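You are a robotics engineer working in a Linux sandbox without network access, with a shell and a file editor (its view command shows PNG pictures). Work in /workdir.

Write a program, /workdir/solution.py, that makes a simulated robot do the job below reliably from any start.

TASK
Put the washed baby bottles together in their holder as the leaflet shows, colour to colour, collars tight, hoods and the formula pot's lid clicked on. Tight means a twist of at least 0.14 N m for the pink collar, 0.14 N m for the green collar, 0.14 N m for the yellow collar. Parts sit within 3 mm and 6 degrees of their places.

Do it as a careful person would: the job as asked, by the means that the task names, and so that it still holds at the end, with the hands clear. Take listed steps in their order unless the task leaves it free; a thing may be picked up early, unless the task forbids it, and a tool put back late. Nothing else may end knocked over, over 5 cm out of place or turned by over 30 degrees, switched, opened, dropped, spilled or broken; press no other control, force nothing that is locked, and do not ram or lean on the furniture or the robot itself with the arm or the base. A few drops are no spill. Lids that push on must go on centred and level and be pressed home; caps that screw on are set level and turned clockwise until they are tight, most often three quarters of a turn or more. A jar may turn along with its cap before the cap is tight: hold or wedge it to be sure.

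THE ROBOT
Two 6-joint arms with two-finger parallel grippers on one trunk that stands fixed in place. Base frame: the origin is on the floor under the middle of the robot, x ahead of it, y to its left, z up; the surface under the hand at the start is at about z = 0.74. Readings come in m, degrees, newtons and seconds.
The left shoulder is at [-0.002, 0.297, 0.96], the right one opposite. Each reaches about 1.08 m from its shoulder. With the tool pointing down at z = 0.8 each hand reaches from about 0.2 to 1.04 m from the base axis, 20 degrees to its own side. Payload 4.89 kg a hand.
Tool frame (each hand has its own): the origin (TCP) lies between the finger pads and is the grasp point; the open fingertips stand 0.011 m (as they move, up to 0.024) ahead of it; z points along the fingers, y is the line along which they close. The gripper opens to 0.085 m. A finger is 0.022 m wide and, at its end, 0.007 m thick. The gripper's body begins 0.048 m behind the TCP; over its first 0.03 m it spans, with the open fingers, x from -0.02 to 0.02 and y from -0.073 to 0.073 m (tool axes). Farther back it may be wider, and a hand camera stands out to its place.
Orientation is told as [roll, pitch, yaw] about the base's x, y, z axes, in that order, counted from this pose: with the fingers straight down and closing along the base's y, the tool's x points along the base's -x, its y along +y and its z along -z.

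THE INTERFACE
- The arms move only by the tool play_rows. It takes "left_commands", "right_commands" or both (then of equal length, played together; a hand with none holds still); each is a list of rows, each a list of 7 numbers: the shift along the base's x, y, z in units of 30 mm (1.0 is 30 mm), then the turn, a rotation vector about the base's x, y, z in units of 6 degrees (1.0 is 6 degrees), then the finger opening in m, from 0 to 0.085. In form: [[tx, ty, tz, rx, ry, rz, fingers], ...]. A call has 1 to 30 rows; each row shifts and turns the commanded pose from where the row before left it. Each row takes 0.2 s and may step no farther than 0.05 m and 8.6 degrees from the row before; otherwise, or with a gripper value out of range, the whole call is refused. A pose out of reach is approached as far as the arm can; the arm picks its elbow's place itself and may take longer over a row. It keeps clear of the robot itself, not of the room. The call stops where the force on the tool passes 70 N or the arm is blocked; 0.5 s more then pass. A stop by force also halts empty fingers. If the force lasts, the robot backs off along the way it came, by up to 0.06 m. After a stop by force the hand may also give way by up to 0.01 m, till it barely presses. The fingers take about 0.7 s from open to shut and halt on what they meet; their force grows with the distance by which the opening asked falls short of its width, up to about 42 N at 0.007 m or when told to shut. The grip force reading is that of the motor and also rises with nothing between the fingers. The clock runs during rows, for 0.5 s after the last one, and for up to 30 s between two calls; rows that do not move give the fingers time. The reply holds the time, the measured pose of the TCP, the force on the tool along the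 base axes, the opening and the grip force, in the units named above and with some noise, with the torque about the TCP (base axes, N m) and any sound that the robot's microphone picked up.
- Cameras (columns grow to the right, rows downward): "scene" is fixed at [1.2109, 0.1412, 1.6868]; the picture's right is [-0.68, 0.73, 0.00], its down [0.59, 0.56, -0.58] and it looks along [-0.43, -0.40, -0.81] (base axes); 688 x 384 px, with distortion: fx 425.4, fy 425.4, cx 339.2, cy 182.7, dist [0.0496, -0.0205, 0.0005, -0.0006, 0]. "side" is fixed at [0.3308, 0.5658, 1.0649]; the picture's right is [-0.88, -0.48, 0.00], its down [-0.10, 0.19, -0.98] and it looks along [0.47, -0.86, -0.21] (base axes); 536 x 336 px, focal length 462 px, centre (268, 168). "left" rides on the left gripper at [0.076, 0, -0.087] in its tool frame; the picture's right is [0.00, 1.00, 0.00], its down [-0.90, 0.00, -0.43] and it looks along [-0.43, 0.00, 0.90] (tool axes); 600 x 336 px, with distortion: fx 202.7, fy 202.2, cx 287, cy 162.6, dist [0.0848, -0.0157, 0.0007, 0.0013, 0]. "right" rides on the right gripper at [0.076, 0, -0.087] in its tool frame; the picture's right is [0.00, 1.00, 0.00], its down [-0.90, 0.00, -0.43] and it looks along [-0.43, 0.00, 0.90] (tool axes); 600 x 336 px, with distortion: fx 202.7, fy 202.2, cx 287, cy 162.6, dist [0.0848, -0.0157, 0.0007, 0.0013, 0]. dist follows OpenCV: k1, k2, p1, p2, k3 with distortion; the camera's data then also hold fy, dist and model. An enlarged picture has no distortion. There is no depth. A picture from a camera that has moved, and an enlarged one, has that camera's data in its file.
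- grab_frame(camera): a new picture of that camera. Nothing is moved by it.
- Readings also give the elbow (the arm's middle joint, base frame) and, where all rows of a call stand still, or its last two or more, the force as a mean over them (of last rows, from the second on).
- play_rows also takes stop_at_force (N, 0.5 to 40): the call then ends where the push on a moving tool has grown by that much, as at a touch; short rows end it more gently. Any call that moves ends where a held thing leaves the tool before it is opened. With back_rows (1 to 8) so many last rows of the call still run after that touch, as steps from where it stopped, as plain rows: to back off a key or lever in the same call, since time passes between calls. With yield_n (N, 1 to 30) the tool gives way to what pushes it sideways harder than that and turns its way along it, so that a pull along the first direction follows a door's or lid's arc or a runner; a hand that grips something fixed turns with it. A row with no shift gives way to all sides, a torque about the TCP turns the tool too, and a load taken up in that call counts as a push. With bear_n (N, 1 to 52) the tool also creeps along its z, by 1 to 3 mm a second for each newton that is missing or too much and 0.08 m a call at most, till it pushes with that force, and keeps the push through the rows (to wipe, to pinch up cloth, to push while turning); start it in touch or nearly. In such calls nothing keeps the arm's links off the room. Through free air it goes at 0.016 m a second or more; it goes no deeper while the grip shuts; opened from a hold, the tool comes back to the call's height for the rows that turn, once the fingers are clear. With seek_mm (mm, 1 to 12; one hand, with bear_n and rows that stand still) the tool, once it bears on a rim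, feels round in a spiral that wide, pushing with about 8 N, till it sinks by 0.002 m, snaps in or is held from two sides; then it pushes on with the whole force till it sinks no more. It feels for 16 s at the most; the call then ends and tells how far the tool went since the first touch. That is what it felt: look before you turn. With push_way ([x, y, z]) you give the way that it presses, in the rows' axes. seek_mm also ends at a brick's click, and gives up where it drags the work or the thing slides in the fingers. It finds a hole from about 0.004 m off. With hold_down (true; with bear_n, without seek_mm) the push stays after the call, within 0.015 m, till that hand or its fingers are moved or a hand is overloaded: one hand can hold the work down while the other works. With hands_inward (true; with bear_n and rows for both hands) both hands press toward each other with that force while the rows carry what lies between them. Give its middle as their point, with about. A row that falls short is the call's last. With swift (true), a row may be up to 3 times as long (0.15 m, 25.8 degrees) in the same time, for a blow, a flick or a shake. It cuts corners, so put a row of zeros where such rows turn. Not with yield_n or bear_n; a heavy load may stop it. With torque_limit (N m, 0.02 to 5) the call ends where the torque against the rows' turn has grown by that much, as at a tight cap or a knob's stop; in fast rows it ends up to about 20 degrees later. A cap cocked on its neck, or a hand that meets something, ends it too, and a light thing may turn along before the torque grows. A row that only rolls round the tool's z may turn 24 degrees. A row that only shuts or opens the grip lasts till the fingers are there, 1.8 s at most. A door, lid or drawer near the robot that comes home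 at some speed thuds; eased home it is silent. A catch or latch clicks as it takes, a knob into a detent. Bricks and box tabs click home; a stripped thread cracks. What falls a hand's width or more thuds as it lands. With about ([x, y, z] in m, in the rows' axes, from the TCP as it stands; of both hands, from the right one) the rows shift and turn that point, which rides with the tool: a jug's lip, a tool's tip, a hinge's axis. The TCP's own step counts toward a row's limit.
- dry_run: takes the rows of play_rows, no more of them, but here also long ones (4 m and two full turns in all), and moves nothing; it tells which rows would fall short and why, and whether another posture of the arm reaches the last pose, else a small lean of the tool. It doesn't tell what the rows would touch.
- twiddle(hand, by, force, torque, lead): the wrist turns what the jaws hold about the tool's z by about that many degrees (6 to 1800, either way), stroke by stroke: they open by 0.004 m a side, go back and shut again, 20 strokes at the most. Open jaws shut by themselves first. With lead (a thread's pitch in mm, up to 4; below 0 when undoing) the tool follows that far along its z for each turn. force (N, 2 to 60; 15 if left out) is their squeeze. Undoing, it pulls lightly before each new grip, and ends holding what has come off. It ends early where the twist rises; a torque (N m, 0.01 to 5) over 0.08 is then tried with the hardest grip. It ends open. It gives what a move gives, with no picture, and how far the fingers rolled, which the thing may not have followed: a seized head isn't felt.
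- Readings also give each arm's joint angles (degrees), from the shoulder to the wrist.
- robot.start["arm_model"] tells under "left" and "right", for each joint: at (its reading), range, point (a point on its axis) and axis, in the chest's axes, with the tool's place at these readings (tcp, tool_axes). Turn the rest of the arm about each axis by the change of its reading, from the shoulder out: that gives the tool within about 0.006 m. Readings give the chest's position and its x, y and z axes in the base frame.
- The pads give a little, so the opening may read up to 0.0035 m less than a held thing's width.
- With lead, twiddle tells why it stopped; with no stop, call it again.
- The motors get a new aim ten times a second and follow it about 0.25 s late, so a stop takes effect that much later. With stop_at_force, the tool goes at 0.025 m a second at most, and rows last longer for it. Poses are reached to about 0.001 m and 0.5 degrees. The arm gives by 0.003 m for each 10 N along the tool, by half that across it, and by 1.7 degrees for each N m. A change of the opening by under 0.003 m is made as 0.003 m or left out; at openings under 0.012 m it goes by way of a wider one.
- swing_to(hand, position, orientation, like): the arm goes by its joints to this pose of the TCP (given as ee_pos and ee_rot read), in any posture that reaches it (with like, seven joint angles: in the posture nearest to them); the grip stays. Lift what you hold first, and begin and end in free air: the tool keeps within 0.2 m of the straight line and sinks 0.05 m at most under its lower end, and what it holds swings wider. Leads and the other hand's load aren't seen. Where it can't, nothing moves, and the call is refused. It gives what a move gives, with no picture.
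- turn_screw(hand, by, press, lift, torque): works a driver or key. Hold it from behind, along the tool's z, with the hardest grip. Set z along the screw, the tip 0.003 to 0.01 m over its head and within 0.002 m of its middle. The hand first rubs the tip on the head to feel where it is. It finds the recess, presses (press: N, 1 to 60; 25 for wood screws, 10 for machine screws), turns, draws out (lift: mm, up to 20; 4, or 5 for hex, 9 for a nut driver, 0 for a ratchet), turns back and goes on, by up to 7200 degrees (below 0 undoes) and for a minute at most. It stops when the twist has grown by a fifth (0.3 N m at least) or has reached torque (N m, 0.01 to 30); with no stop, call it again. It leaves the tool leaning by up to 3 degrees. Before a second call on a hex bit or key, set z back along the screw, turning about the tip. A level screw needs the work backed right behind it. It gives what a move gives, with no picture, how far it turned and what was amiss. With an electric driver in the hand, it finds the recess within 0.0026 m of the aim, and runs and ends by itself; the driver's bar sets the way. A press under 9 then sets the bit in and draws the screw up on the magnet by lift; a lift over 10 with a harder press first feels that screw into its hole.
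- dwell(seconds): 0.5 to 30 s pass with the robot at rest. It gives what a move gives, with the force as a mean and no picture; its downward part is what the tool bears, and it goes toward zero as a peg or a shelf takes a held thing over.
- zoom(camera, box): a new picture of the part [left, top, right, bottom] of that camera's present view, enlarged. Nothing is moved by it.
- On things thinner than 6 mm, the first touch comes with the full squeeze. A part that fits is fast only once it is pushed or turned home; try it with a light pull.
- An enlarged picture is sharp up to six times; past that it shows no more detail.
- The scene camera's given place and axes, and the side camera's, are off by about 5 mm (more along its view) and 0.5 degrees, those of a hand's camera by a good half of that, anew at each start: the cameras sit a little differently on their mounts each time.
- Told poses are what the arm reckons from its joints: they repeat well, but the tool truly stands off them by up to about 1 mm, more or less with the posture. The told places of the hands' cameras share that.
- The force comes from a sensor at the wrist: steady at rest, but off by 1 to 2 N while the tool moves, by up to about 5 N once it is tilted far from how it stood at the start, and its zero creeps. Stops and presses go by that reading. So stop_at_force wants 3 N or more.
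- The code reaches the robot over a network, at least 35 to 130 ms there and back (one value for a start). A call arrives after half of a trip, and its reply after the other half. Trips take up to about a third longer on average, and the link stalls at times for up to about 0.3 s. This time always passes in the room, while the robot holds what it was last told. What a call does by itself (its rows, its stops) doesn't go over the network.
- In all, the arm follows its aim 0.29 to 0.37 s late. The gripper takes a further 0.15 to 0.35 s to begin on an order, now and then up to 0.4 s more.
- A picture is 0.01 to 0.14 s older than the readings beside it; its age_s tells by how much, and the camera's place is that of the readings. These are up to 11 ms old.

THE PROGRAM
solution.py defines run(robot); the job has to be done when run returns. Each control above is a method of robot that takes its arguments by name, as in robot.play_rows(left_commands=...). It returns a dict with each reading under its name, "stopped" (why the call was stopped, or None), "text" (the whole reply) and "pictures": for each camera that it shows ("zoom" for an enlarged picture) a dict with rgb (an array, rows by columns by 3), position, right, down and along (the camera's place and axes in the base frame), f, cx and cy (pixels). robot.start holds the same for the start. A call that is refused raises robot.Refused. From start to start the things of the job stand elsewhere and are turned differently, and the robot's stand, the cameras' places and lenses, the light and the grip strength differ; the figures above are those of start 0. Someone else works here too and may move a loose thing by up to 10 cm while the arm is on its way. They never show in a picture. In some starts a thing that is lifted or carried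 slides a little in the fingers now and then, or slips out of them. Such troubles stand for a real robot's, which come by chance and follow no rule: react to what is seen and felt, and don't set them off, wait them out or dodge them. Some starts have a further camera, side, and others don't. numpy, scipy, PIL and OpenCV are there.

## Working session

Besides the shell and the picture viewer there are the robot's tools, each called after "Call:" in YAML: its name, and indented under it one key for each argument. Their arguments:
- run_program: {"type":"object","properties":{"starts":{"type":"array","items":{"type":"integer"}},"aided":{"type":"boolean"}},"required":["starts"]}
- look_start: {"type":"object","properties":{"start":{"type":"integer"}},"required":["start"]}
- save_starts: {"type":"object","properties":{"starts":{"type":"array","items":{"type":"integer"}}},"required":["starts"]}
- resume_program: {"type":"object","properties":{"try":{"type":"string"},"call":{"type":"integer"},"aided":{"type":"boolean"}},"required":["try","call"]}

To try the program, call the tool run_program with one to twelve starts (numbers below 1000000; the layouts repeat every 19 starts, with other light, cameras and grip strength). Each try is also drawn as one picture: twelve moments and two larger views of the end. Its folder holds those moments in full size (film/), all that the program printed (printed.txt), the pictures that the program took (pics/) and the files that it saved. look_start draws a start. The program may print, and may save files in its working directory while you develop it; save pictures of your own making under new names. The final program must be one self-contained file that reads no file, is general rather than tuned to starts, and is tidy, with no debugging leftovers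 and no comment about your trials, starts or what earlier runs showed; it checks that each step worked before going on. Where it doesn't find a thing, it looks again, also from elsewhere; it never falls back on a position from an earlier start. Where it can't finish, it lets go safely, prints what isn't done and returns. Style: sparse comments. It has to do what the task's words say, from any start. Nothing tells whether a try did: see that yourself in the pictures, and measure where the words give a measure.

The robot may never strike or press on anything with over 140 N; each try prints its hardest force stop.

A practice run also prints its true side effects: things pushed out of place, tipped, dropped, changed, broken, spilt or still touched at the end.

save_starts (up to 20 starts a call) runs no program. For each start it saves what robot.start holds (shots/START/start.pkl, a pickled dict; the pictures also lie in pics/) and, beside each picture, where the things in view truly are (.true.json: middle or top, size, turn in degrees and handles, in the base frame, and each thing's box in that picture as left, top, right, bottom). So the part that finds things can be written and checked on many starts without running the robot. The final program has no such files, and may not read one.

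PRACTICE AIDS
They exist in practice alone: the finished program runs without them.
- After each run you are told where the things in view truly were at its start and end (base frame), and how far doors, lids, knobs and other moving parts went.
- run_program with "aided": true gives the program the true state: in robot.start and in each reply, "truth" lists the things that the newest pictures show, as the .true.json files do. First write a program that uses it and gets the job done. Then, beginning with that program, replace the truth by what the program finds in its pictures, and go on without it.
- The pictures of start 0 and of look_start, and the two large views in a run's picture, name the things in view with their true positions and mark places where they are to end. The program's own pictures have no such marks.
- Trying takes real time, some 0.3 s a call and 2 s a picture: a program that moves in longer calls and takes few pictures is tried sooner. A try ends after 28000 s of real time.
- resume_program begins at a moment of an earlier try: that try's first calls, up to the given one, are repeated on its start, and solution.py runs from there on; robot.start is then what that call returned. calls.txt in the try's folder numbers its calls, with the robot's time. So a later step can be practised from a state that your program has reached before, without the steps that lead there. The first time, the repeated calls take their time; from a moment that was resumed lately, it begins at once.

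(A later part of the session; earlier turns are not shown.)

```bash
cd /workdir; cp -r src src_031; cut -c1-220 runs/031_start7/log.txt | head -120
```

```text
0/v-1 spot [0.908 -0.168] 0.7803
9/v3 holder right [0.908 -0.155] 0.9362 [-0.000 0.001 0.001] [-0.002 -0.002 0.007]
24/v10 take right hood green [1 -0.061 0.763] 0.8941 err [1.7, 0.2, 0.0] tilt 0/0 open 0.068 slant 25 False 
29/v10   width 0.0475 25.3
32/v11   in hand 0.97 0.9316 [-0.718 -0.106 -0.229] prior err [1.1, -0.1, 0.6] tilt 0/0 fit err [0.4, -0.2, 0.4] tilt 0/0
34/v11   set down [0.580 -0.160 0.763] 0.0001905
41/v13 take right bottle pink [0.638 -0.483 0.795] 0.8875 err [1.7, -0.6, 0.0] tilt 0/0 open 0.07 slant 20 False 
46/v13   width 0.0497 25.5
49/v14   in hand 0.8167 0.9652 [0.309 0.105 -0.458] prior err [0.4, -0.2, -0.1] tilt 0/0 fit err [0.7, -0.1, -0.6] tilt 0/0
51/v14   set down [0.700 -0.160 0.795] 0.0002521
56/v15 take right bottle pink [0.700 -0.159 0.795] 0.8431 err [1.1, 0.1, 0.0] tilt 0/0 open 0.07 slant 5 True 
61/v15   width 0.05 26.3
64/v16   track 0.9872 [-0.106 0.109]
64/v16   in hand 0.8103 0.9863 [-0.072 -0.055 0.762] prior err [1.3, 0.3, -1.2] tilt 0/0 fit err [1.2, 0.3, -0.4] tilt 0/0
69/v16   lowered 9.067e-05 [-0.100 -0.100 1.2]
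74/v17 take right bottle green [0.883 0.162 0.795] 0.8611 err [0.6, 0.1, -0.0] tilt 0/0 open 0.07 slant 25 False 
79/v17   width 0.0497 25.4
82/v18   in hand 0.8889 0.9541 [1.2 0.231 0.316] prior err [0.0, 0.4, -0.6] tilt 0/0 fit err [1.2, 0.6, -0.2] tilt 0/0
84/v18   set down [0.700 -0.160 0.795] 5.941e-05
91/v20 take right bottle green [0.701 -0.160 0.795] 0.7438 err [0.9, 0.1, -0.0] tilt 0/0 open 0.07 slant 0 True 
96/v20   width 0.0497 25.9
99/v21   track 0.9705 [0.185 0.098]
99/v21   in hand 0.3571 0.9222 [0.187 0.006 -0.794] prior err [0.2, 0.8, -0.3] tilt 0/0 fit err [0.4, 0.8, -1.1] tilt 0/0
104/v21   lowered 0.02111 [-0.200 1 0.700]
105/v21   seek -0.0005874 [-0.480 2.01]  it sank and bears again, or i
110/v22 take right bottle yellow [0.796 -0.082 0.795] 0.7179 err [1.3, 0.2, -0.0] tilt 0/0 open 0.07 slant 0 True 
115/v22   width 0.0491 25.9
118/v23   track 0.9585 [-0.025 -0.214]
118/v23   in hand 0.6287 0.9397 [0.140 -0.191 0.240] prior err [0.5, 1.1, -1.0] tilt 0/0 fit err [0.6, 0.9, -0.8] tilt 0/0
123/v23   lowered 0.02175 [0.700 -0.200 0.500]
124/v23   seek -5.148e-05 [-0.608 1.59]  it sank and bears again, or i
130/v24 take right tube blue [0.825 0.079 0.751] 0.8271 err [0.7, 0.3, 0.2] tilt 80/80 open 0.054 slant 40 True 
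135/v24   width 0.0324 25.4
138/v25   track 0.7164 [-0.481 0.118]
138/v25   in hand 0.8609 0.8243 [0.521 0.666 0.300] prior err [-0.3, 0.2, -0.5] tilt 1/1 fit err [0.3, 0.9, -0.2] tilt 2/1
143/v25   lowered 0.007972 [0.500 -0.200 1.3]
150/v25   tap -0.0008938 tube
152/v26   track 0.9041 [0.240 -0.099]
152/v26   confirm tube 0.8909 [-1.29 0.587] err [0.7, -0.2, 0.5] tilt 0/0
155/v27 take right tube blue [0.925 0.064 0.751] 0.8514 err [0.3, -0.7, -0.3] tilt 81/80 open 0.054 slant -105 False 
160/v27   width 0.0321 25.2
163/v28   in hand 0.8636 0.8431 [0.507 -0.312 -0.022] prior err [0.8, 0.7, -0.2] tilt 80/80 fit err [1.3, 0.3, -0.2] tilt 74/80
165/v28   set down [0.700 -0.160 0.751] 0.003122
171/v29 take right tube blue [0.702 -0.159 0.751] 0.8827 err [0.8, 0.5, 0.0] tilt 80/81 open 0.054 slant 45 True 
175/v29   width 0.0316 25.6
178/v30   track 0 [0.000 0.000]
178/v30   in hand 0.8014 0.812 [1.33 2.74 1.3] prior err [-0.8, -2.9, -1.2] tilt 0/4 fit err [0.6, -0.1, 0.1] tilt 5/4
181/v30   lowered 0.008784 [0.300 0.100 1]
188/v30   tap -0.0006446 tube
190/v31   track 0.9821 [0.285 0.128]
190/v31   confirm tube 0.898 [-1.2 0.749] err [0.9, 0.1, 0.5] tilt 0/0
201/v35 holder left [0.908 -0.155] 0.8952 [0.002 -0.001 -0.005] [-0.004 0.004 0.004]
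203/v36 TROUBLE yellow ('tube',) the part is not where it was
210/v38   track 0.9403 [-0.095 -0.444]
210/v38   confirm tube 0.9292 [0.120 -0.069] err [0.8, -0.6, 0.5] tilt 0/0
210/v38   confirm tube 0.9072 [-0.212 0.347] err [0.6, -0.0, 0.5] tilt 0/0
214/v39 TROUBLE yellow ('tube',) the part is not where it was
221/v41   track 0.9452 [0.010 0.300]
221/v41   confirm tube 0.913 [0.022 -0.081] err [0.8, -0.4, 0.5] tilt 0/0
221/v41   confirm tube 0.9263 [-0.054 -0.093] err [0.6, 0.2, 0.5] tilt 0/0
225/v42 TROUBLE yellow ('tube',) the part is not where it was
232/v44   track 0.9647 [0.096 -0.178]
232/v44   confirm tube 0.9138 [0.011 -0.005] err [0.9, -0.6, 0.5] tilt 0/0
232/v44   confirm tube 0.9167 [-0.009 -0.026] err [0.6, -0.0, 0.5] tilt 0/0
236/v45 TROUBLE yellow ('tube',) the part is not where it was
243/v47   track 0.9429 [-0.250 -0.111]
243/v47   confirm tube 0.9298 [-0.029 0.070] err [0.6, -0.6, 0.5] tilt 0/0
243/v47   confirm tube 0.9072 [-0.043 0.034] err [0.3, -0.1, 0.5] tilt 0/0
247/v48 TROUBLE yellow ('tube',) the part is not where it was
254/v50   track 0.9688 [0.313 0.138]
254/v50   confirm tube 0.913 [0.038 0.152] err [1.0, -0.3, 0.5] tilt 0/0
254/v50   confirm tube 0.9167 [0.023 -0.025] err [0.7, 0.0, 0.5] tilt 0/0
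258/v51 TROUBLE yellow ('tube',) the part is not where it was
265/v53   track 0.965 [-0.144 -0.059]
265/v53   confirm tube 0.9052 [-0.000 -0.089] err [0.9, -0.5, 0.5] tilt 0/0
265/v53   confirm tube 0.9072 [0.064 0.107] err [0.6, 0.1, 0.5] tilt 0/0
269/v54 TROUBLE yellow ('tube',) the part is not where it was
276/v56   track 0.9614 [0.219 -0.061]
276/v56   confirm tube 0.9035 [-0.025 -0.071] err [1.0, -0.6, 0.5] tilt 0/0
276/v56   confirm tube 0.8969 [-0.113 -0.093] err [0.7, -0.1, 0.5] tilt 0/0
280/v57 TROUBLE yellow ('tube',) the part is not where it was
287/v59   track 0.9507 [-0.232 0.067]
287/v59   confirm tube 0.9386 [-0.008 0.002] err [0.8, -0.5, 0.5] tilt 0/0
287/v59   confirm tube 0.8866 [-0.036 -0.048] err [0.5, -0.1, 0.5] tilt 0/0
291/v60 TROUBLE yellow ('tube',) the part is not where it was
298/v62   track 0.9587 [-0.029 0.090]
298/v62   confirm tube 0.8966 [-0.005 -0.030] err [0.8, -0.5, 0.5] tilt 0/0
298/v62   confirm tube 0.9072 [0.088 0.154] err [0.5, 0.2, 0.5] tilt 0/0
301/v63 take right teat amber [0.697 -0.023 0.759] 0.8576 err [0.2, 0.1, -0.0] tilt 0/0 open 0.053 slant 10 True 
306/v63   width 0.0219 6.3
309/v64   track 0.9774 [-0.207 0.129]
309/v64   confirm tube 0.8929 [0.207 0.185] err [0.8, -0.2, 0.5] tilt 0/0
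309/v64   in hand 0.4407 0.7925 [0.177 0.122 -0.029] prior err [0.5, 0.5, -0.2] tilt 0/1 fit err [0.7, 0.6, -0.3] tilt 0/1
316/v64   lowered 0.008316 0.0219
318/v64   flange -0.001554 0 [0.100 0.100 -0.100]
321/v65   track 0.9759 [0.280 -0.254]
321/v65   confirm teat 0.8868 [0.086 0.571] err [1.0, 0.2, -0.0] tilt 0/0
324/v66 take right teat amber [0.629 -0.039 0.759] 0.8939 err [1.0, 0.6, -0.0] tilt 0/0 open 0.053 slant 5 True 
329/v66   width 0.0224 5.6
332/v67   track 0.9968 [0.256 -0.014]
332/v67   confirm tube 0.8519 [0.047 0.006] err [0.9, 0.0, 0.5] tilt 0/0
332/v67   in hand 0.3509 0.8339 [0.061 0.013 0.215] prior err [1.7, 1.0, -1.1] tilt 0/2 fit err [1.7, 1.1, -0.9] tilt 0/2
339/v67   lowered 0.008239 0.0224
341/v67   flange -0.001776 0 [0.000 -0.400 0.600]
344/v68   track 0.9905 [-0.302 0.203]
344/v68   confirm teat 0.9684 [1.15 -0.036] err [1.7, 0.2, -0.0] tilt 0/0
347/v69 take right collar pink [0.632 0.123 0.750] 0.8417 err [0.9, 0.6, 0.0] tilt 0/0 open 0.068 slant 10 True 
352/v69   width 0.0475 25.9
355/v70   track 0.9486 [-0.144 0.027]
355/v70   in hand 0.8553 0.8872 [-0.323 -0.521 -0.318] prior err [-0.0, 0.6, 0.1] tilt 0/0 fit err [-0.4, 0.0, -0.2] tilt 0/0
360/v70   lowered 0.01616 [0.400 -0.300 -0.200]
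361/v70   seek 0.007256 [-0.396 1.02]  it sank and bears again, or i
371/v70   stroke 100 0.0002 [0.000 -0.030 0.020] 0.0483 None
380/v70   stroke 100 0.001 [-0.280 0.020 0.010] 0.0464 None
389/v70   stroke 100 0.0008 [-0.150 0.060 0.010] 0.0475 None
397/v70   stroke 100 0.0007 [-0.120 0.030 0.030] 0.0475 None
406/v70   stroke 100 0.0011 [-0.190 0.050 0.010] 0.0464 None
415/v70   stroke 100 0.001 [-0.150 0.000 0.000] 0.0475 None
439/v70   twists [0.010 0.040 0.050 0.030 0.060 0.080 0.140 0.160 0.200 0.200 0.170 0.150 0.070 0.130 0.110 0.110]
452/v70   twists [-0.010 0.310 0.260 0.200 0.210 0.330]
```

```bash
cd /workdir && cut -c1-200 runs/031_start10/log.txt | grep -v "stroke\|twists" | head -230
```

```text
0/v-1 spot [0.663 -0.255] 0.8972
9/v3 holder right [0.658 -0.253] 0.9835 [0.001 -0.000 -0.007] [-0.002 0.000 0.008]
24/v10 take right bottle pink [0.528 -0.158 0.795] 0.8 err [1.1, 1.3, 0.0] tilt 0/0 open 0.07 slant 0 True 
29/v10   width 0.0496 39.6
32/v11   track 0.9529 [-0.331 -0.031]
32/v11   in hand 0.369 0.9675 [-0.232 0.242 -0.640] prior err [2.0, 0.4, 0.3] tilt 0/0 fit err [1.8, 0.6, -0.3] tilt 0/0
37/v11   lowered -0.0003325 [0.200 0.300 1.3]
42/v12 take right bottle green [0.778 -0.126 0.795] 0.84 err [1.2, 0.5, -0.0] tilt 0/0 open 0.07 slant 0 True 
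44/v12   width 0.0496 39.6
47/v13   track 0.9645 [-0.018 0.008]
47/v13   in hand 0.512 0.9652 [0.379 -0.216 -1.4] prior err [-0.0, 0.7, -0.1] tilt 1/1 fit err [0.3, 0.5, -1.5] tilt 1/1
52/v13   lowered 0.0205 [-1 -0.200 1.2]
53/v13   seek -0.001398 [-0.615 -0.975]  it sank and bears again, or i
58/v14 take right bottle yellow [0.559 -0.035 0.795] 0.7528 err [0.8, 1.7, 0.0] tilt 0/0 open 0.07 slant 0 True 
63/v14   width 0.05 40.1
66/v15   track 0.9041 [0.404 -0.076]
66/v15   in hand 0.491 0.8959 [0.169 0.295 -1.17] prior err [-0.3, 0.1, 0.0] tilt 0/0 fit err [-0.2, 0.4, -1.2] tilt 0/0
71/v15   lowered -0.001067 [0.400 -0.700 1.5]
76/v16 take right tube blue [0.539 0.128 0.759] 0.9136 err [1.0, 2.4, -0.5] tilt 95/96 open 0.054 slant 50 True 
81/v16   width 0.0319 39.6
84/v17   track 0.8452 [-0.822 2.52]
84/v17   in hand 0.8014 0.9053 [0.210 0.518 0.754] prior err [1.6, -1.5, -1.2] tilt 0/1 fit err [1.8, -1.0, -0.5] tilt 2/1
87/v17   lowered 0.008876 [-0.200 0.700 0.400]
94/v17   tap -0.0005364 tube
96/v18   track 0.9885 [-0.183 -2.27]
96/v18   confirm tube 0.5385 [0.121 0.906] err [1.4, 2.0, 0.5] tilt 0/0
102/v20 TROUBLE green ('tube',) a place cannot be looked at
110/v22   track 0.9968 [0.499 0.037]
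110/v22   confirm tube 0.7946 [0.063 0.312] err [1.7, 2.3, 0.5] tilt 0/0
113/v23 take right tube blue [0.693 -0.041 0.751] 0.8488 err [0.6, 1.3, 0.3] tilt 80/80 open 0.021 slant -80 False 
118/v23   width 0.0076 39.8
121/v24   in hand 0.8659 0.9039 [0.443 0.365 0.173] prior err [0.3, 0.3, 0.0] tilt 81/82 fit err [0.8, 0.7, 0.2] tilt 82/82
123/v24   set down [0.520 -0.140 0.751] 6.814e-05
129/v25 take right tube blue [0.520 -0.140 0.750] 0.822 err [1.5, 1.9, -0.6] tilt 80/81 open 0.054 slant 50 True 
134/v25   width 0.0313 39.6
137/v26   track 0 [0.000 0.000]
137/v26   in hand 0.8483 0.7652 [-0.813 2.51 0.276] prior err [0.2, -0.2, -0.5] tilt 0/0 fit err [-0.6, 2.4, -0.2] tilt 1/0
142/v26   lowered 0.008235 [0.200 -0.200 1.6]
149/v26   tap -0.0003364 tube
151/v27   track 0.9967 [0.482 -0.477]
151/v27   confirm tube 0.8627 [-0.556 -0.261] err [1.4, 1.4, 0.5] tilt 0/0
159/v30 TROUBLE yellow ('tube',) a place cannot be looked at
167/v32   track 0.9984 [-0.472 0.483]
167/v32   confirm tube 0.9099 [-0.023 -0.214] err [1.7, 2.1, 0.5] tilt 0/0
167/v32   confirm tube 0.9239 [-0.297 -0.312] err [0.6, 1.5, 0.5] tilt 0/0
173/v34 TROUBLE yellow ('tube',) a place cannot be looked at
181/v36   track 0.9984 [0.108 -0.054]
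181/v36   confirm tube 0.8673 [0.018 0.049] err [1.9, 2.1, 0.5] tilt 0/0
181/v36   confirm tube 0.9444 [-0.063 0.029] err [0.6, 1.5, 0.5] tilt 0/0
189/v39 TROUBLE yellow ('tube',) a place cannot be looked at
197/v41   track 0.9984 [-0.042 -0.061]
197/v41   confirm tube 0.8899 [-0.092 -0.106] err [1.7, 1.9, 0.5] tilt 0/0
197/v41   confirm tube 0.9333 [0.034 -0.002] err [0.6, 1.4, 0.5] tilt 0/0
203/v43 TROUBLE yellow ('tube',) a place cannot be looked at
211/v45   track 0.9984 [-0.024 -0.058]
211/v45   confirm tube 0.8571 [0.026 -0.038] err [1.7, 1.8, 0.5] tilt 0/0
211/v45   confirm tube 0.9231 [0.061 0.077] err [0.6, 1.5, 0.5] tilt 0/0
217/v47 TROUBLE yellow ('tube',) a place cannot be looked at
225/v49   track 0.9984 [-0.020 0.152]
225/v49   confirm tube 0.8571 [-0.098 -0.165] err [1.7, 1.8, 0.5] tilt 0/0
225/v49   confirm tube 0.9022 [-0.133 -0.079] err [0.5, 1.5, 0.5] tilt 0/0
233/v52 TROUBLE yellow ('tube',) a place cannot be looked at
241/v54   track 0.9921 [-0.011 0.019]
241/v54   confirm tube 0.8839 [0.089 0.297] err [1.7, 2.1, 0.5] tilt 0/0
241/v54   confirm tube 0.9011 [0.029 0.016] err [0.5, 1.6, 0.5] tilt 0/0
249/v57 TROUBLE yellow ('tube',) a place cannot be looked at
257/v59   track 0.9968 [0.052 -0.051]
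257/v59   confirm tube 0.8661 [0.016 -0.094] err [1.7, 2.0, 0.5] tilt 0/0
257/v59   confirm tube 0.9121 [0.079 0.078] err [0.6, 1.6, 0.5] tilt 0/0
265/v62 TROUBLE yellow ('tube',) a place cannot be looked at
273/v64   track 0.9953 [-0.135 -0.150]
273/v64   confirm tube 0.8649 [0.005 -0.005] err [1.6, 1.8, 0.5] tilt 0/0
273/v64   confirm tube 0.9111 [0.021 -0.010] err [0.5, 1.4, 0.5] tilt 0/0
279/v66 TROUBLE yellow ('tube',) a place cannot be looked at
287/v68   track 0.9968 [0.026 0.176]
287/v68   confirm tube 0.8509 [0.036 0.016] err [1.7, 2.0, 0.5] tilt 0/0
287/v68   confirm tube 0.9444 [-0.019 0.078] err [0.5, 1.7, 0.5] tilt 0/0
290/v69 take right teat amber [0.634 0.003 0.759] 0.8874 err [0.5, 2.5, 0.0] tilt 0/0 open 0.053 slant 0 True 
295/v69   width 0.0216 7.1
298/v70   track 0.9917 [-0.248 -0.306]
298/v70   confirm tube 0.8684 [-0.397 -0.205] err [0.9, 1.5, 0.5] tilt 0/0
298/v70   in hand 0.4783 0.8058 [0.117 0.071 0.285] prior err [0.9, 1.2, -1.1] tilt 0/1 fit err [1.0, 1.2, -0.8] tilt 0/1
305/v70   lowered 0.008076 0.0216
307/v70   flange -0.001109 0 [0.400 -0.300 0.900]
310/v71   track 0.9916 [-0.045 0.040]
310/v71   confirm teat 0.8081 [0.263 0.576] err [1.2, 2.1, 0.0] tilt 0/0
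313/v72 take right teat amber [0.479 -0.538 0.759] 0.9256 err [0.8, 1.5, -0.0] tilt 0/0 open 0.053 slant 0 True 
318/v72   width 0.0216 6.6
321/v73   track 0.9967 [0.324 -0.084]
321/v73   confirm tube 0.8571 [-0.334 0.033] err [0.2, 1.4, 0.5] tilt 0/0
321/v73   in hand 0.4468 0.8072 [-0.098 -0.022 3.62] prior err [0.7, -0.3, -0.8] tilt 0/2 fit err [0.6, -0.3, 2.8] tilt 0/2
328/v73   lowered 0.01251 0.0216
330/v73   flange -0.001509 0 [-0.500 0.600 0.900]
333/v74   track 0.9968 [-0.077 0.221]
333/v74   confirm teat 0.8947 [1.19 0.173] err [1.4, 1.8, 0.0] tilt 0/0
336/v75 take right collar pink [0.540 -0.254 0.750] 0.786 err [0.3, 2.3, 0.0] tilt 0/0 open 0.068 slant 0 True 
341/v75   width 0.0464 39.7
344/v76   track 0.9738 [0.053 -0.205]
344/v76   in hand 0.5 0.8095 [0.072 0.039 -0.106] prior err [-0.4, 0.6, -0.1] tilt 0/0 fit err [-0.4, 0.6, -0.2] tilt 0/0
349/v76   lowered 0.01555 [0.600 -0.100 1.5]
350/v76   seek 0.01555 [-0.579 1.86] 
351/v76   seek 0.01575 [2.42 -2.34] 
352/v76   seek 0.01545 [2.22 2.46] 
353/v76 TROUBLE pink ('collar',) the part does not go into its place
356/v77   in hand 0.7015 0.8121 [0.447 -0.253 1.33] prior err [-0.2, 0.8, -0.8] tilt 0/0 fit err [0.3, 0.5, 0.5] tilt 0/0
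358/v77   set down [0.520 -0.160 0.750] 0.001186
364/v79   track 0.9984 [0.209 0.468]
364/v79   confirm teat 0.9091 [0.636 0.890] err [1.5, 2.4, 0.0] tilt 0/0
364/v79   confirm teat 0.9424 [-0.003 0.032] err [0.6, 2.1, -0.0] tilt 0/0
367/v80 take right collar pink [0.520 -0.159 0.750] 0.8485 err [0.1, 1.1, 0.0] tilt 0/0 open 0.068 slant 0 True 
372/v80   width 0.0481 39.4
375/v81   track 0.9915 [-0.046 -0.246]
375/v81   in hand 0.4533 0.7854 [0.378 -0.164 -1.29] prior err [-1.1, 0.7, 0.6] tilt 0/0 fit err [-0.8, 0.5, -0.7] tilt 0/0
380/v81   lowered 0.01487 [-0.400 0.200 1]
381/v81   seek 0.01477 [0.992 2.14] 
382/v81   seek 0.01467 [1.39 -2.66] 
383/v81   seek 0.01467 [-3.61 -2.96] 
384/v81 TROUBLE pink ('collar',) the part does not go into its place
387/v82   in hand 0.4286 0.7728 [0.198 -0.041 0.081] prior err [-0.8, 0.7, -1.2] tilt 0/4 fit err [-0.6, 0.6, -1.2] tilt 0/4
389/v82   set down [0.520 -0.160 0.750] -5.284e-05
395/v84   track 0.9935 [0.459 0.532]
395/v84   confirm teat 0.9057 [-0.102 -1.41] err [1.9, 2.3, 0.0] tilt 0/0
395/v84   confirm teat 0.9479 [0.012 0.072] err [1.1, 1.4, -0.0] tilt 0/0
398/v85 take right collar pink [0.521 -0.159 0.750] 0.8208 err [0.5, 1.8, 0.0] tilt 0/0 open 0.068 slant 0 True 
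403/v85   width 0.0477 38.7
406/v86   track 0.9742 [-0.346 -0.096]
406/v86   in hand 0.507 0.8063 [0.129 -0.011 -0.176] prior err [-0.6, 0.7, -0.2] tilt 0/1 fit err [-0.4, 0.7, -0.4] tilt 0/1
410/v86   lowered 0.01568 [0.300 0.700 1.3]
411/v86   seek 0.01588 [2.34 1.18] 
412/v86   seek 0.01598 [4.24 -2.82] 
413/v86   seek 0.01568 [4.84 -8.22] 
414/v86 TROUBLE pink ('collar',) the part does not go into its place
417/v87   in hand 0.5143 0.7645 [0.500 -0.356 1.02] prior err [-1.4, 0.4, -0.3] tilt 0/5 fit err [-0.9, 0.0, 0.7] tilt 0/5
419/v87   set down [0.520 -0.160 0.750] 0.002495
425/v89   track 0.9984 [0.698 0.169]
425/v89   confirm teat 0.8821 [0.597 -0.490] err [1.1, 1.9, -0.0] tilt 0/0
425/v89   confirm teat 0.9309 [0.057 -0.037] err [1.6, 1.5, -0.0] tilt 0/0
428/v90 take right collar pink [0.521 -0.158 0.750] 0.8203 err [0.7, 2.3, 0.0] tilt 0/0 open 0.068 slant 0 True 
430/v90   width 0.0473 39.7
433/v91   track 0.9849 [-0.125 -0.340]
433/v91   in hand 0.5342 0.7925 [0.365 -0.240 -0.912] prior err [-1.6, 1.5, 0.3] tilt 0/0 fit err [-1.2, 1.3, -0.7] tilt 0/0
438/v91   lowered 0.01515 [-0.800 0.000 0.200]
439/v91   seek 0.01515 [2.28 0.904] 
440/v91   seek 0.01535 [3.08 -3.7] 
441/v91   seek 0.01455 [-0.918 -6.6] 
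442/v91 TROUBLE pink ('collar',) the part does not go into its place
445/v92   in hand 0.4348 0.7543 [-0.079 0.141 2.73] prior err [-0.4, 0.8, -4.8] tilt 0/4 fit err [-0.5, 0.9, -2.0] tilt 0/4
447/v92   set down [0.520 -0.160 0.750] -0.0007203
453/v94   track 0.9967 [0.418 0.696]
453/v94   confirm teat 0.8396 [0.462 -0.352] err [2.0, 2.9, 0.0] tilt 0/0
453/v94   confirm teat 0.8832 [-0.029 0.108] err [0.9, 1.9, -0.0] tilt 0/0
456/v95 take right collar pink [0.522 -0.159 0.750] 0.8066 err [0.8, 1.9, 0.0] tilt 0/0 open 0.068 slant 0 True 
461/v95   width 0.0481 40.3
464/v96   track 0.9851 [0.005 -0.492]
464/v96   in hand 0.4507 0.8099 [0.066 0.048 -0.236] prior err [-0.7, 0.1, 0.6] tilt 0/0 fit err [-0.6, 0.1, 0.3] tilt 0/0
466/v96   lowered 0.01572 [0.800 1.2 0.100]
467/v96   seek 0.01542 [1.92 0.450] 
468/v96   seek 0.01522 [-0.376 -4.25] 
469/v96   seek 0.01502 [-3.48 -8.95] 
470/v96 TROUBLE pink ('collar',) the part does not go into its place
473/v97   in hand 0.6479 0.7723 [0.527 -0.326 1.54] prior err [-0.1, 0.8, -0.1] tilt 0/5 fit err [0.4, 0.5, 1.5] tilt 0/5
475/v97   set down [0.520 -0.160 0.750] 0.002064
481/v99   track 0.9984 [0.347 0.455]
481/v99   confirm teat 0.8873 [-0.902 1.1] err [1.5, 2.9, 0.0] tilt 0/0
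481/v99   confirm teat 0.9316 [-0.008 0.007] err [1.3, 1.9, -0.0] tilt 0/0
484/v100 take right collar pink [0.521 -0.158 0.750] 0.8018 err [0.6, 1.5, 0.0] tilt 0/0 open 0.068 slant 0 True 
489/v100   width 0.0468 39.9
492/v101   track 0.9744 [-0.181 -0.310]
492/v101   in hand 0.5147 0.8078 [0.333 -0.197 0.961] prior err [-0.6, 0.4, 0.3] tilt 0/1 fit err [-0.3, 0.2, 1.2] tilt 0/1
497/v101   lowered 0.01712 [0.700 1.2 1.3]
498/v101   seek 0.005521 [-1.84 -2.23]  it sank and bears again, or i
565/v101   tap -0.000438 collar
567/v102   track 0.9407 [-0.950 -0.365]
567/v102   confirm collar 0.4577 [1.31 1.66] err [1.0, 1.8, 0.0] tilt 0/0
570/v103 take right collar green [0.511 -0.375 0.750] 0.8395 err [0.7, 1.9, 0.0] tilt 0/0 open 0.068 slant 0 True 
575/v103   width 0.0464 39.8
578/v104   track 0.9965 [0.412 -0.322]
578/v104   in hand 0.6377 0.7849 [0.220 -0.062 -0.683] prior err [-0.1, 0.8, 0.4] tilt 0/0 fit err [0.2, 0.7, -0.3] tilt 0/0
583/v104   lowered 0.01547 [0.900 -0.400 0.900]
584/v104   seek 0.004574 [-0.816 0.547]  it sank and bears again, or i
633/v104   tap -0.000238 collar
635/v105   track 0.9965 [-0.595 0.524]
635/v105   confirm collar 0.5486 [-0.175 0.194] err [0.0, 1.8, 0.0] tilt 0/0
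638/v106 take right hood pink [0.600 -0.588 0.763] 0.8904 err [0.5, 2.7, -0.0] tilt 0/0 open 0.068 slant -15 True 
643/v106   width 0.0481 39.8
646/v107   track 0.9963 [-0.426 -0.120]
646/v107   in hand 0.4286 0.9397 [0.513 -0.342 -1.05] prior err [-1.2, 1.9, -0.3] tilt 0/0 fit err [-0.7, 1.5, -1.3] tilt 0/0
651/v107   lowered 0.007096 [-0.100 0.000 -0.200]
652/v107   seek 0.006796 [1.01 2.26] 
653/v107   seek 0.007196 [3.01 -1.84] 
654/v107   seek 0.006896 [5.51 -5.34] 
655/v107   pressed 0.006596 12 
656/v107   pressed 0.004996 18 
657/v107   pressed 0.003996 23 
667/v107   tap 0.005164 hood
668/v107 TROUBLE pink ('hood',) the part stands too high
674/v109   track 0.9951 [0.401 0.718]
681/v109   tap 0.004564 hood
682/v109 TROUBLE pink ('hood',) the part stands too high
688/v111   track 0.9984 [-0.070 0.032]
695/v111   tap 0.004364 hood
696/v111 TROUBLE pink ('hood',) the part stands too high
702/v113   track 0.9953 [-0.155 0.038]
709/v113   tap 0.004164 hood
710/v113 TROUBLE pink ('hood',) the part stands too high
716/v115   track 0.9984 [0.093 0.033]
723/v115   tap 0.004064 hood
724/v115 TROUBLE pink ('hood',) the part stands too high
730/v117   track 0.9952 [0.024 0.105]
737/v117   tap 0.004164 hood
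738/v117 TROUBLE pink ('hood',) the part stands too high
744/v119   track 0.9984 [-0.054 0.091]
751/v119   tap 0.004264 hood
752/v119 TROUBLE pink ('hood',) the part stands too high
758/v121   track 0.9984 [0.126 -0.023]
765/v121   tap 0.004064 hood
766/v121 TROUBLE pink ('hood',) the part stands too high
772/v123   track 0.9984 [0.028 0.231]
779/v123   tap 0.004164 hood
780/v123 TROUBLE pink ('hood',) the part stands too high
786/v125   track 0.9984 [0.001 -0.135]
789/v126 take right hood green [0.789 -0.380 0.763] 0.8918 err [1.3, 1.7, -0.0] tilt 0/0 open 0.068 slant 0 True 
794/v126   width 0.0473 39.3
797/v127   track 0.996 [-0.109 -0.285]
797/v127   in hand 0.7363 0.9416 [-0.304 -0.269 0.636] prior err [0.7, 1.0, -0.1] tilt 0/0 fit err [0.4, 0.7, 0.5] tilt 0/0
802/v127   lowered 0.006795 [0.500 -1 0.800]
803/v127   seek -0.0004052 [1.3 -2.4] 
804/v127   pressed -0.0006052 12 
805/v127    ! None heard: snap
805/v127   pressed -0.001905 18 heard: snap
```

```bash
cd /workdir && cat t36.py t42.py dev.py; sed -n '345,356p;648,660p' runs/031_start10/calls.txt | cut -c1-400; ls runs/031_start10 | grep -v pkl; cat src/b.py
```

```text
from dev import *
ims=[]
for a in sys.argv[1:]:
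    run,k=a.split(':'); V,T,held,tr=undump(f'runs/{run}/v{k}.pkl'); im=bgr(V[0]).copy(); cv2.putText(im,a,(5,15),0,0.5,(0,0,255),1); ims.append(im)
while len(ims)%2: ims.append(0*ims[0])
cv2.imwrite('v/a.png',np.vstack([np.hstack(ims[i:i+2]) for i in range(0,len(ims),2)]))
"""replays close looks before takes: is the pose class right?"""
from t41 import *
bad=n=0; tt=[]
part=int(sys.argv[1])
for i,(run,c,k,hand,kind,col) in enumerate(cases(sys.argv[2:])):
    if i%2!=part: continue
    S=[int(f.split('/s')[-1][:-4]) for f in glob.glob(f'runs/{run}/s[0-9]*.pkl')]
    if not S or min(S)>c: continue
    w=state(run,c); V,T,held,tr=undump(f'runs/{run}/v{k}.pkl'); t0=time.time()
    F=w.observe(V); tt.append(time.time()-t0)
    if not any((p.kind,p.colour)==(kind,col) and norm(p.middle-T[:3,3])<0.16 for p in F): print(run,k,'MISSED',kind,col)
    for p in F:
        ts=[t for t in things(tr) if NAMES.get(t['name'])==(p.kind,p.colour)]
        n+=1
        if not ts and p.kind=='lid': continue
        if not ts: print(run,k,p.kind,p.colour,'no truth',round(float(p.certainty),2)); continue
        t=min(ts,key=lambda t:norm(np.array(t['centre'])-p.middle)); e=norm(np.array(t['centre'])-p.middle)
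        if e>0.012 or abs(t['tilt']-np.degrees(p.tilt))>20: bad+=1; print(run,k,p.kind,p.colour,'err %.0f'%(1000*e),'tilt',round(np.degrees(p.tilt)),t['tilt'],round(float(p.certainty),2),'TARGET'*((p.kind,p.colour)==(kind,col)),flush=True)
print(bad,n,np.percentile(tt,[50,90,100]))
import glob, pickle, time, sys, json
src=''.join(open(f).read() for f in sorted(glob.glob('/workdir/src/[a-e].py')))
exec(compile(src,'sol','exec'))
import cam
from tile import tile
from truth import truth
np.set_printoptions(precision=4,suppress=True,linewidth=170)
def start(i): return pickle.load(open(f'/workdir/shots/{i}/start.pkl','rb'))
def draw(img,view,part,col=(0,255,0),s=1):
    P,N=outline(view,part)
    for u in view.project(P): cv2.circle(img,(int((u[0]+.5)*s),int((u[1]+.5)*s)),1 if s>1 else 0,col,-1)
def bgr(view,s=1):
    return cv2.resize(np.clip(view.image*view.white,0,255).astype(np.uint8)[:,:,::-1],None,fx=s,fy=s,interpolation=cv2.INTER_CUBIC)
def undump(name):
    ds,*more=pickle.load(open(name,'rb')); V=[]
    for d in ds:
        v=View.__new__(View); v.__dict__.update(d); v.image=(d['rgb']/d['white']).astype(np.float32); v.chroma=v.image@CHROMA.T; V.append(v)
    return (V,*more)
NAMES={'vent tube':('tube','blue'),'teat':('teat','amber'),'formula pot':('pot','purple'),'formula pot lid':('lid','purple')}
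for c in ('pink','green','yellow'): NAMES.update({c+' baby bottle':('bottle',c),c+' collar':('collar',c),c+' hood':('hood',c)})
345 701.6 s play_rows
346 702.7 s play_rows
347 703.9 s play_rows
348 705.0 s play_rows
349 708.8 s play_rows
350 726.1 s play_rows
351 743.0 s play_rows
352 760.0 s play_rows
353 762.1 s play_rows
354 763.6 s play_rows
355 767.0 s play_rows
356 767.1 s grab_frame
648 1521.3 s play_rows
649 1522.4 s play_rows
650 1523.5 s play_rows
651 1527.3 s play_rows
652 1544.7 s play_rows
653 1561.6 s play_rows
654 1578.5 s play_rows
655 1580.2 s play_rows
656 1581.9 s play_rows
657 1583.6 s play_rows
658 1584.5 s play_rows
659 1586.0 s play_rows
660 1588.0 s play_rows
calls.txt
film
film.png
log.txt
pics
printed.txt
solution.py


# ---------------------------------------------------------------- seeing

CHROMA = np.array([[0.866, -0.866, 0], [0.5, 0.5, -1]], np.float32)
# Hue, its spread and the least saturation, once the table is taken as white.
COLOURS = {'pink': (1, 36, 0.14), 'amber': (66, 22, 0.27), 'yellow': (78, 20, 0.27), 'green': (171, 42, 0.14),
           'blue': (242, 20, 0.25), 'purple': (286, 22, 0.2)}
# Collars are deeper in colour than this, the other parts of their colour paler.
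DEEP = {'pink': 0.335, 'green': 0.35, 'yellow': 0.515, 'amber': 0.52}


class View:
    def __init__(self, picture, mount=np.eye(4), white=None):
        rgb = np.asarray(picture['rgb'], np.float32)
        self.size = np.array(rgb.shape[1::-1])
        u, _, v = np.linalg.svd(np.array([picture['right'], picture['down'], picture['along']], float).T)
        self.told = pose(picture['position'], u @ v)
        self.focal = np.array([picture['f'], picture.get('fy', picture['f'])], float)
        self.centre = np.array([picture['cx'], picture['cy']], float)
        self.lens = np.array(picture.get('dist', np.zeros(5)), float)
        self.open = np.ones(rgb.shape[:2], np.uint8)
        self.remount(mount)
        self.white = self.table_colour(rgb) if white is None else white
        self.image = rgb / self.white.astype(np.float32)
        self.chroma = self.image @ CHROMA.T

    def table_colour(self, rgb):
        x, y = np.meshgrid(np.arange(0.45, 0.8, 0.006), np.arange(-0.55, 0.2, 0.006))
        points = np.c_[x.ravel(), y.ravel(), np.full(x.size, TABLE)]
        pixels = np.stack([self.sample(rgb[..., k], points) for k in range(3)], -1)
        pixels = pixels[pixels.min(1) > 0] if pixels.any() else rgb.reshape(-1, 3) + 1
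        pixels = pixels[pixels.mean(1) >= 0.6 * np.percentile(pixels.mean(1), 80)]
        white = np.median(pixels, 0)
        for _ in range(3):
            off = norm((pixels / white) @ CHROMA.T)
            white = np.median(pixels[off <= np.percentile(off, 70)], 0)
        return white

    def remount(self, mount):
        T = self.told @ mount
        self.eye, self.axes = T[:3, 3], T[:3, :3]

    def project(self, points):
        c = (points - self.eye) @ self.axes
        x, y = (np.clip(c[..., k] / np.maximum(c[..., 2], 1e-3), -2.2, 2.2) for k in (0, 1))
        k1, k2, p1, p2 = self.lens[:4]
        r = np.minimum(x * x + y * y, 3.2)
        radial = 1 + k1 * r + k2 * r * r
        return np.stack([x * radial + 2 * p1 * x * y + p2 * (r + 2 * x * x),
                         y * radial + p1 * (r + 2 * y * y) + 2 * p2 * x * y], -1) * self.focal + self.centre

    def onto(self, pixel, height):
        flat = cv2.undistortPoints(((pixel - self.centre) / self.focal).reshape(1, 1, 2), np.eye(3), self.lens)
        ray = self.axes @ np.append(flat.ravel(), 1)
        return self.eye + ray * (height - self.eye[2]) / min(ray[2], -1e-3)

    def sample(self, image, points):
        uv = self.project(points)
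        return map_coordinates(image, [uv[..., 1], uv[..., 0]], order=1, cval=0)

    def pixel(self, point):
        return norm(point - self.eye) / self.focal[0]

    def cover(self, centres, radii):
        """Marks what the given spheres hide."""
        ring = np.array([[np.cos(a), np.sin(a), 0] for a in np.arange(12) * np.pi / 6]) @ self.axes.T
        for centre, radius in zip(centres, radii):
            if (centre - self.eye) @ self.axes[:, 2] > 1.5 * radius:
                cv2.fillConvexPoly(self.open, self.project(centre + radius * ring).astype(np.int32), 0)

    def without(self, parts):
        """The same view, blind where these parts are."""
        view = copy(self)
        view.open = self.open * (1 - self.silhouette(parts))
        return view

    def silhouette(self, parts):
        mask = np.zeros_like(self.open)
        for part in parts:
            mask |= paint(project_circles(self, part), self.size)
        return cv2.dilate(mask, np.ones((5, 5)))

    def tint(self, colour):
        hue = np.radians(COLOURS[colour][0])
        return self.chroma @ np.float32([np.cos(hue), np.sin(hue)]), self.chroma @ np.float32([-np.sin(hue), np.cos(hue)])

    def segment(self):
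        chroma = cv2.GaussianBlur(self.chroma, (0, 0), 0.7)
        hue, strength = np.degrees(np.arctan2(chroma[..., 1], chroma[..., 0])), norm(chroma)
        self.saturation = strength / (cv2.GaussianBlur(self.image.max(-1), (0, 0), 0.7) + 0.02)
        self.masks = {}
        for colour, (middle, spread, least) in COLOURS.items():
            mask = (np.abs((hue - middle + 180) % 360 - 180) < spread) & (self.saturation > least) & (strength > 0.06)
            self.masks[colour] = cv2.morphologyEx(mask.astype(np.uint8) * self.open, cv2.MORPH_CLOSE, np.ones((3, 3)))
        self.unexplained = self.open.copy()

    def filling(self, part):
        """The share of the part's silhouette that shows its colour."""
        self.segment()
        inside = paint(project_circles(self, part), self.size) * self.open
        return (inside * self.masks[part.colour]).sum() / (inside.sum() + 1)

    def hide(self, T, half, colours=COLOURS):
        """Behind a block nothing can be told, except where one of the colours shows in front of it."""
        corners = apply(T, half * np.array([(x, y, z) for x in (-1, 1) for y in (-1, 0, 1) for z in (0, 1)]))
        if ((corners - self.eye) @ self.axes[:, 2]).min() > 0.02:
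            block = cv2.fillConvexPoly(np.zeros_like(self.open), cv2.convexHull(self.project(corners).astype(np.int32)), 1)
            self.unexplained[block > sum(self.masks[colour] for colour in colours)] = 0

    def explain(self, parts):
        self.unexplained[self.silhouette(parts) > 0] = 0


def project_circles(view, part):
    a = np.arange(24) * np.pi / 12
    r, z = part.profile().T[:, :, None]
    return view.project(apply(part.frame, np.stack([r * np.cos(a), r * np.sin(a), z + 0 * a], -1)))


def paint(circles, size):
    mask = np.zeros(size[::-1], np.uint8)
    circles = (circles * 8).astype(np.int32)
    for a, b in zip(circles[:-1], circles[1:]):
        cv2.fillConvexPoly(mask, cv2.convexHull(np.r_[a, b]), 1, shift=3)
    return mask


def window(image, low, high, stride):
    out = np.zeros((high - low)[::-1] * stride, np.float32)
    low, high = low * stride, high * stride
    a, b = np.maximum(low, 0), np.minimum(high, image.shape[::-1])
    if (b > a).all():
        out[a[1] - low[1]:b[1] - low[1], a[0] - low[0]:b[0] - low[0]] = image[a[1]:b[1], a[0]:b[0]]
    return np.ascontiguousarray(out[::stride, ::stride])


def match(view, part, search=2):
    """Slides the part's silhouette over its colour: the best score, the share in sight, the part moved there."""
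    circles = project_circles(view, part)
    if (circles.max((0, 1)) < 0).any() or (circles.min((0, 1)) > view.size).any() or np.ptp(circles, axis=(0, 1)).max() > 400:
        return 0.0, 0.0, part
    stride = max(1, int(np.ptp(circles, axis=(0, 1)).min() / 18), search // 8)
    circles, search, cell = circles / stride, -(-search // stride), stride * view.pixel(part.middle)
    band = int(max(2, 0.005 / cell))
    low, high = circles.min((0, 1)).astype(int) - band - 1, circles.max((0, 1)).astype(int) + band + 2
    inner = paint(circles - low, high - low).astype(np.float32)
    outer = cv2.dilate(inner, cv2.getStructuringElement(cv2.MORPH_ELLIPSE, (2 * band + 1,) * 2)) - inner
    if part.kind in ('collar', 'bottle'):
        bore = circles[-1 if (view.eye - part.middle) @ part.axis > 0 else 0] - low
        cv2.fillConvexPoly(inner, np.round(bore.mean(0) + 0.75 * (bore - bore.mean(0))).astype(np.int32), 0)
    known = window(view.unexplained, low - search, high + search, stride)
    colour = window(view.masks[part.colour], low - search, high + search, stride) * known
    filled, seen, spilt, around = (cv2.matchTemplate(image, template, cv2.TM_CCORR)
                                   for template in (inner, outer) for image in (colour, known))
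    share = np.abs(seen) / max(inner.sum(), 1)
    score = filled / (seen + 1) - spilt / (around + 1)
    row, column = np.unravel_index(np.argmax(score * np.sqrt(share)), score.shape)
    shift, best = np.array([column, row]) - search, float(score[row, column])
    inside = inner * colour[row:row + inner.shape[0], column:column + inner.shape[1]] > 0
    if part.colour in DEEP and inside.any():
        deeper = np.median(window(view.saturation, low + shift, high + shift, stride)[inside]) - DEEP[part.colour]
        best -= np.clip(5 * (-deeper if part.kind == 'collar' else deeper), 0, 0.3)
    moved = view.onto(view.project(part.middle) + shift * stride, part.middle[2])
    return best, float(share[row, column]), part.copy(moved - part.middle)


def outline(view, part):
    """Points on the part's outer silhouette, with their outward normals."""
    eye = (view.eye - part.foot) @ part.frame[:3, :3]
    profile = np.r_[[[0, part.hidden]], part.profile(), [[0, part.length]]]
    step = np.diff(profile, axis=0)
    normal = np.c_[step[:, 1], -step[:, 0]] / norm(step)[:, None]
    bearing = np.arctan2(eye[1], eye[0])
    facing = (profile[:-1, 0] * normal[:, 0] - normal[:, 1] * (eye[2] - profile[:-1, 1])) / \
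        (normal[:, 0] * norm(eye[:2]) + 1e-12)
    half = np.arccos(np.clip(facing, -1, 1))
    points, normals = [], []
    for k, (r, z) in enumerate(profile[:-1]):
        if abs(facing[k]) < 1:
            n = int(norm(step[k]) / 0.0015) + 1
            side = profile[k] + np.outer((np.arange(n) + 0.5) / n, step[k])
            for a in (bearing - half[k], bearing + half[k]):
                spread = np.array([[np.cos(a), np.sin(a), 0], [0, 0, 1]])
                points.append(side @ spread)
                normals.append(np.tile(normal[k] @ spread, (n, 1)))
        if k > (part.hidden > 0) and step[k - 1, 0] * step[k, 1] > step[k - 1, 1] * step[k, 0]:
            a = np.linspace(-np.pi, np.pi, int(r * 4000), endpoint=False)
            a = a[(np.abs(a) < half[k]) != (np.abs(a) < half[k - 1])] + bearing
            radial = np.c_[np.cos(a), np.sin(a), 0 * a]
            rim = r * radial + z * UP
            across = np.cross(np.cross(UP, radial), rim - eye)
            out, up = normal[k] + normal[k - 1]
            across *= np.sign((across * (out * radial + up * UP)).sum(1))[:, None]
            points.append(rim)
            normals.append(across / (norm(across)[:, None] + 1e-12))
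    points, normals = apply(part.frame, np.concatenate(points)), np.concatenate(normals) @ part.frame[:3, :3].T
    free = (1 - paint(project_circles(view, part), view.size)) * view.open
    beside = view.sample(free, points + max(0.0012, 1.8 * view.pixel(part.middle)) * normals) > 0
    return points[beside], normals[beside]


def edges(view, part, reach):
    """Outline points, their normals, how far out the colour really ends there, and how many were tried."""
    points, normals = outline(view, part)
    step, flank = max(0.6 * view.pixel(part.middle), 0.0002), 3
    n = int(reach / step) + flank + 2
    t = np.arange(-n, n + 1) * step
    lines = points[:, None] + normals[:, None] * t[:, None]
    along, across = (view.sample(image, lines) for image in view.tint(part.colour))
    along = np.maximum(along, 0)
    drop = (along[:, :-2] - along[:, 2:])[:, flank - 1:len(t) - flank - 1]
    first = np.argmax(drop * np.exp(-0.5 * (t[flank:-flank] / reach) ** 2), 1)
    row = np.arange(len(points))
    ramp = along[row[:, None], first[:, None] + np.arange(2 * flank + 1)]
    inside, outside = ramp[:, :1], ramp[:, -1:]
    level = np.clip((ramp - outside) / np.maximum(inside - outside, 1e-3), 0.25, 0.75) * 2 - 0.5
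    offsets = t[first] + (level.sum(1) - 0.5) * step
    good = (inside[:, 0] > 0.1) & (outside[:, 0] < 0.45 * inside[:, 0])
    good &= np.abs(across[row, first]) < 0.6 * inside[:, 0]
    good &= view.sample(view.open, lines[row, first + 2 * flank]) > 0
    return points[good], normals[good], offsets[good], len(points)


def robust_step(J, offsets, scale, so_far, sigma):
    """Least squares that shrugs off strays and keeps the summed steps within about sigma."""
    J, x = J * sigma / scale, np.zeros(len(sigma))
    for _ in range(8):
        weight = 1 / (1 + (J @ x - offsets / scale) ** 2)
        x = np.linalg.solve((J.T * weight) @ J + np.eye(len(x)), (J.T * weight) @ offsets / scale - so_far / sigma)
    return x * sigma


def fit(views, part, sigma, axes=np.eye(3), pivot=0.0, reaches=(0.006, 0.004, 0.002, 0.0012)):
    """Lays the part's outline on its edges, by shifts and turns along axes. Gives it and the share that fits."""
    part, sigma, total = part.copy(), np.append(np.maximum(sigma, 1e-6), 5e-5), np.zeros(7)
    for reach in reaches:
        found = [edges(view, part, reach) for view in views]
        points, normals, offsets = (np.concatenate([f[k] for f in found]) for k in range(3))
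        if len(points) < 12:
            return part, 0.0
        centre = part.at(pivot)
        J = np.c_[normals @ axes, np.cross(points - centre, normals) @ axes, np.ones(len(points))]
        x = robust_step(J, offsets, reach / 4, total, sigma)
        total[:6] += x[:6]
        axis = turn(axes @ x[3:6]) @ part.axis
        part.move(centre + axes @ x[:3] - pivot * axis, axis)
    near = max(0.0006, 0.5 * views[0].pixel(part.middle))
    return part, (np.abs(J @ x - offsets) < near).sum() / sum(f[3] for f in found)


def fit_resting(views, part, reaches=(0.008, 0.005, 0.003, 0.002, 0.0012)):
    pivot = 0.0815 if part.kind == 'tube' else part.length / 2
    if abs(part.axis[2]) > 0.9:
        return fit(views, part, [0.01, 0.01, 0, 0, 0, 0], pivot=pivot, reaches=reaches)
    part = resting(part.kind, part.colour, part.middle, np.degrees(part.tilt), part.heading)
    return fit(views, part, [0.01, 0.01, 0.0005, 0, 0, 0.3], rot(2, part.heading), pivot, reaches)


def rings(holder):
    return [Part('ring', colour, apply(holder, np.array([[0, y, HOLDER[2]]]))[0]) for colour, y in WELLS.items()]


CELL = 0.0025
GRID = np.stack(np.meshgrid(np.arange(0.3, 1.15, CELL), np.arange(-0.75, 0.5, CELL), [TABLE], indexing='ij'), -1)[:, :, 0]
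RADII = np.hypot(*np.mgrid[-17:18, -17:18]) * CELL


def contrast(layer, on, beside):
    return cv2.filter2D(layer, -1, (on / on.sum() - beside / beside.sum()).astype(np.float32))


def best_row(maps, places, widest):
    """The pose at which marks at these places along y show best in their maps, and how well (0 to 1)."""
    best = (None, -1.0)
    for yaw in np.radians(np.arange(-widest, widest + 1, 1.5)):
        score = np.mean([np.roll(layer, (round(d * np.sin(yaw) / CELL), round(-d * np.cos(yaw) / CELL)), (0, 1))
                         for layer, d in zip(maps, places)], 0)
        i = np.unravel_index(np.argmax(score), score.shape)
        if score[i] > best[1]:
            best = (pose(GRID[i], rot(2, yaw)), score[i])
    return best


def spot_holder(views):
    on, beside = np.abs(RADII - 0.029) < 0.003, np.abs(np.abs(RADII - 0.029) - 0.009) < 0.003
    maps = []
    for colour in WELLS:
        tints = (view.tint(colour) for view in views)
        layers = [view.sample(np.clip((along - np.abs(across)) / 0.12, 0, 1), GRID + UP * HOLDER[2])
                  for view, (along, across) in zip(views, tints)]
        maps.append(np.max([contrast(layer, on, beside) for layer in layers], 0))
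    return best_row(maps, WELLS.values(), 40)


def spot_rack(views):
    """Finds the tube rack by its three dark holes."""
    total, count = 0, 1
    for view in views:
        grey, seen = (view.sample(image, GRID + UP * RACK[2]) for image in (view.image.max(-1), view.open))
        seen = cv2.erode(seen, np.ones((11, 11)))
        spot = contrast(np.clip(1 - grey / 0.6, 0, 1), RADII < 0.003, np.abs(RADII - 0.01) < 0.003)
        total, count = total + seen * spot, count + seen
    return best_row([total / count] * 3, RACK_HOLES, 90)


def spot_leaflet(views, room, y0, y1):
    """How far behind the holder a leaflet stands: where the views agree best on its print."""
    y, up = np.meshgrid(np.arange(y0 + 0.02, y1 - 0.02, 0.004), np.arange(0.03, 0.28, 0.004))
    face = np.c_[up.ravel() * np.sin(LEAFLET_LEAN), y.ravel(), up.ravel() * np.cos(LEAFLET_LEAN)]
    points = apply(room, face + LEAFLET_FEET[:, None, None] * [1, 0, 0])
    prints = []
    for view in views:
        fine, coarse = (cv2.GaussianBlur(view.image[..., 1], (0, 0), blur) for blur in (1, 6))
        prints.append(view.sample(np.clip(fine - coarse, -0.1, 0.1) * cv2.erode(view.open, np.ones((15, 15))), points))
    return LEAFLET_FEET[np.argmax((np.sum(prints, 0) ** 2 - np.sum(np.square(prints), 0)).sum(1))]


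def fit_holder(views, holder, mount, find_holder=True, find_mount=False):
    """The holder's pose and the camera's mount from the holder's rings, and the share of the rings that fits."""
    sigma = np.r_[np.array([0.02, 0.02, 0.1]) * find_holder, np.repeat([0.003, 0.005], 3) * find_mount, 0.0003] + 1e-7
    total = np.zeros(10)
    for reach in (0.008, 0.006, 0.004, 0.002, 0.0015, 0.0012):
        J, offsets, tried = [], [], 1
        for view in views:
            for ring in rings(holder):
                points, normals, offset, count = edges(view, ring, reach)
                J.append(np.c_[normals[:, :2], np.cross(points - holder[:3, 3], normals)[:, 2], -normals @ view.axes,
                               -np.cross(points - view.eye, normals) @ view.axes, np.ones(len(points))])
                offsets.append(offset)
                tried += count
        J, offsets = np.concatenate(J), np.concatenate(offsets)
        if len(J) < 30:
            return holder, mount, 0.0
        x = robust_step(J, offsets, reach / 4, total, sigma)
        total[:9] += x[:9]
        holder = pose(holder[:3, 3] + [x[0], x[1], 0], rot(2, x[2]) @ holder[:3, :3])
        mount = mount @ pose(x[3:6], turn(x[6:9]))
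        for view in views:
            view.remount(mount)
    return holder, mount, (np.abs(J @ x - offsets) < 0.0007).sum() / tried
```

```bash
cd /workdir && python t36.py 031_start7:36 031_start7:39 031_start10:76 031_start10:102 031_start10:107 031_start10:109 2>&1 | tail -3
```

```text
(no output)
```

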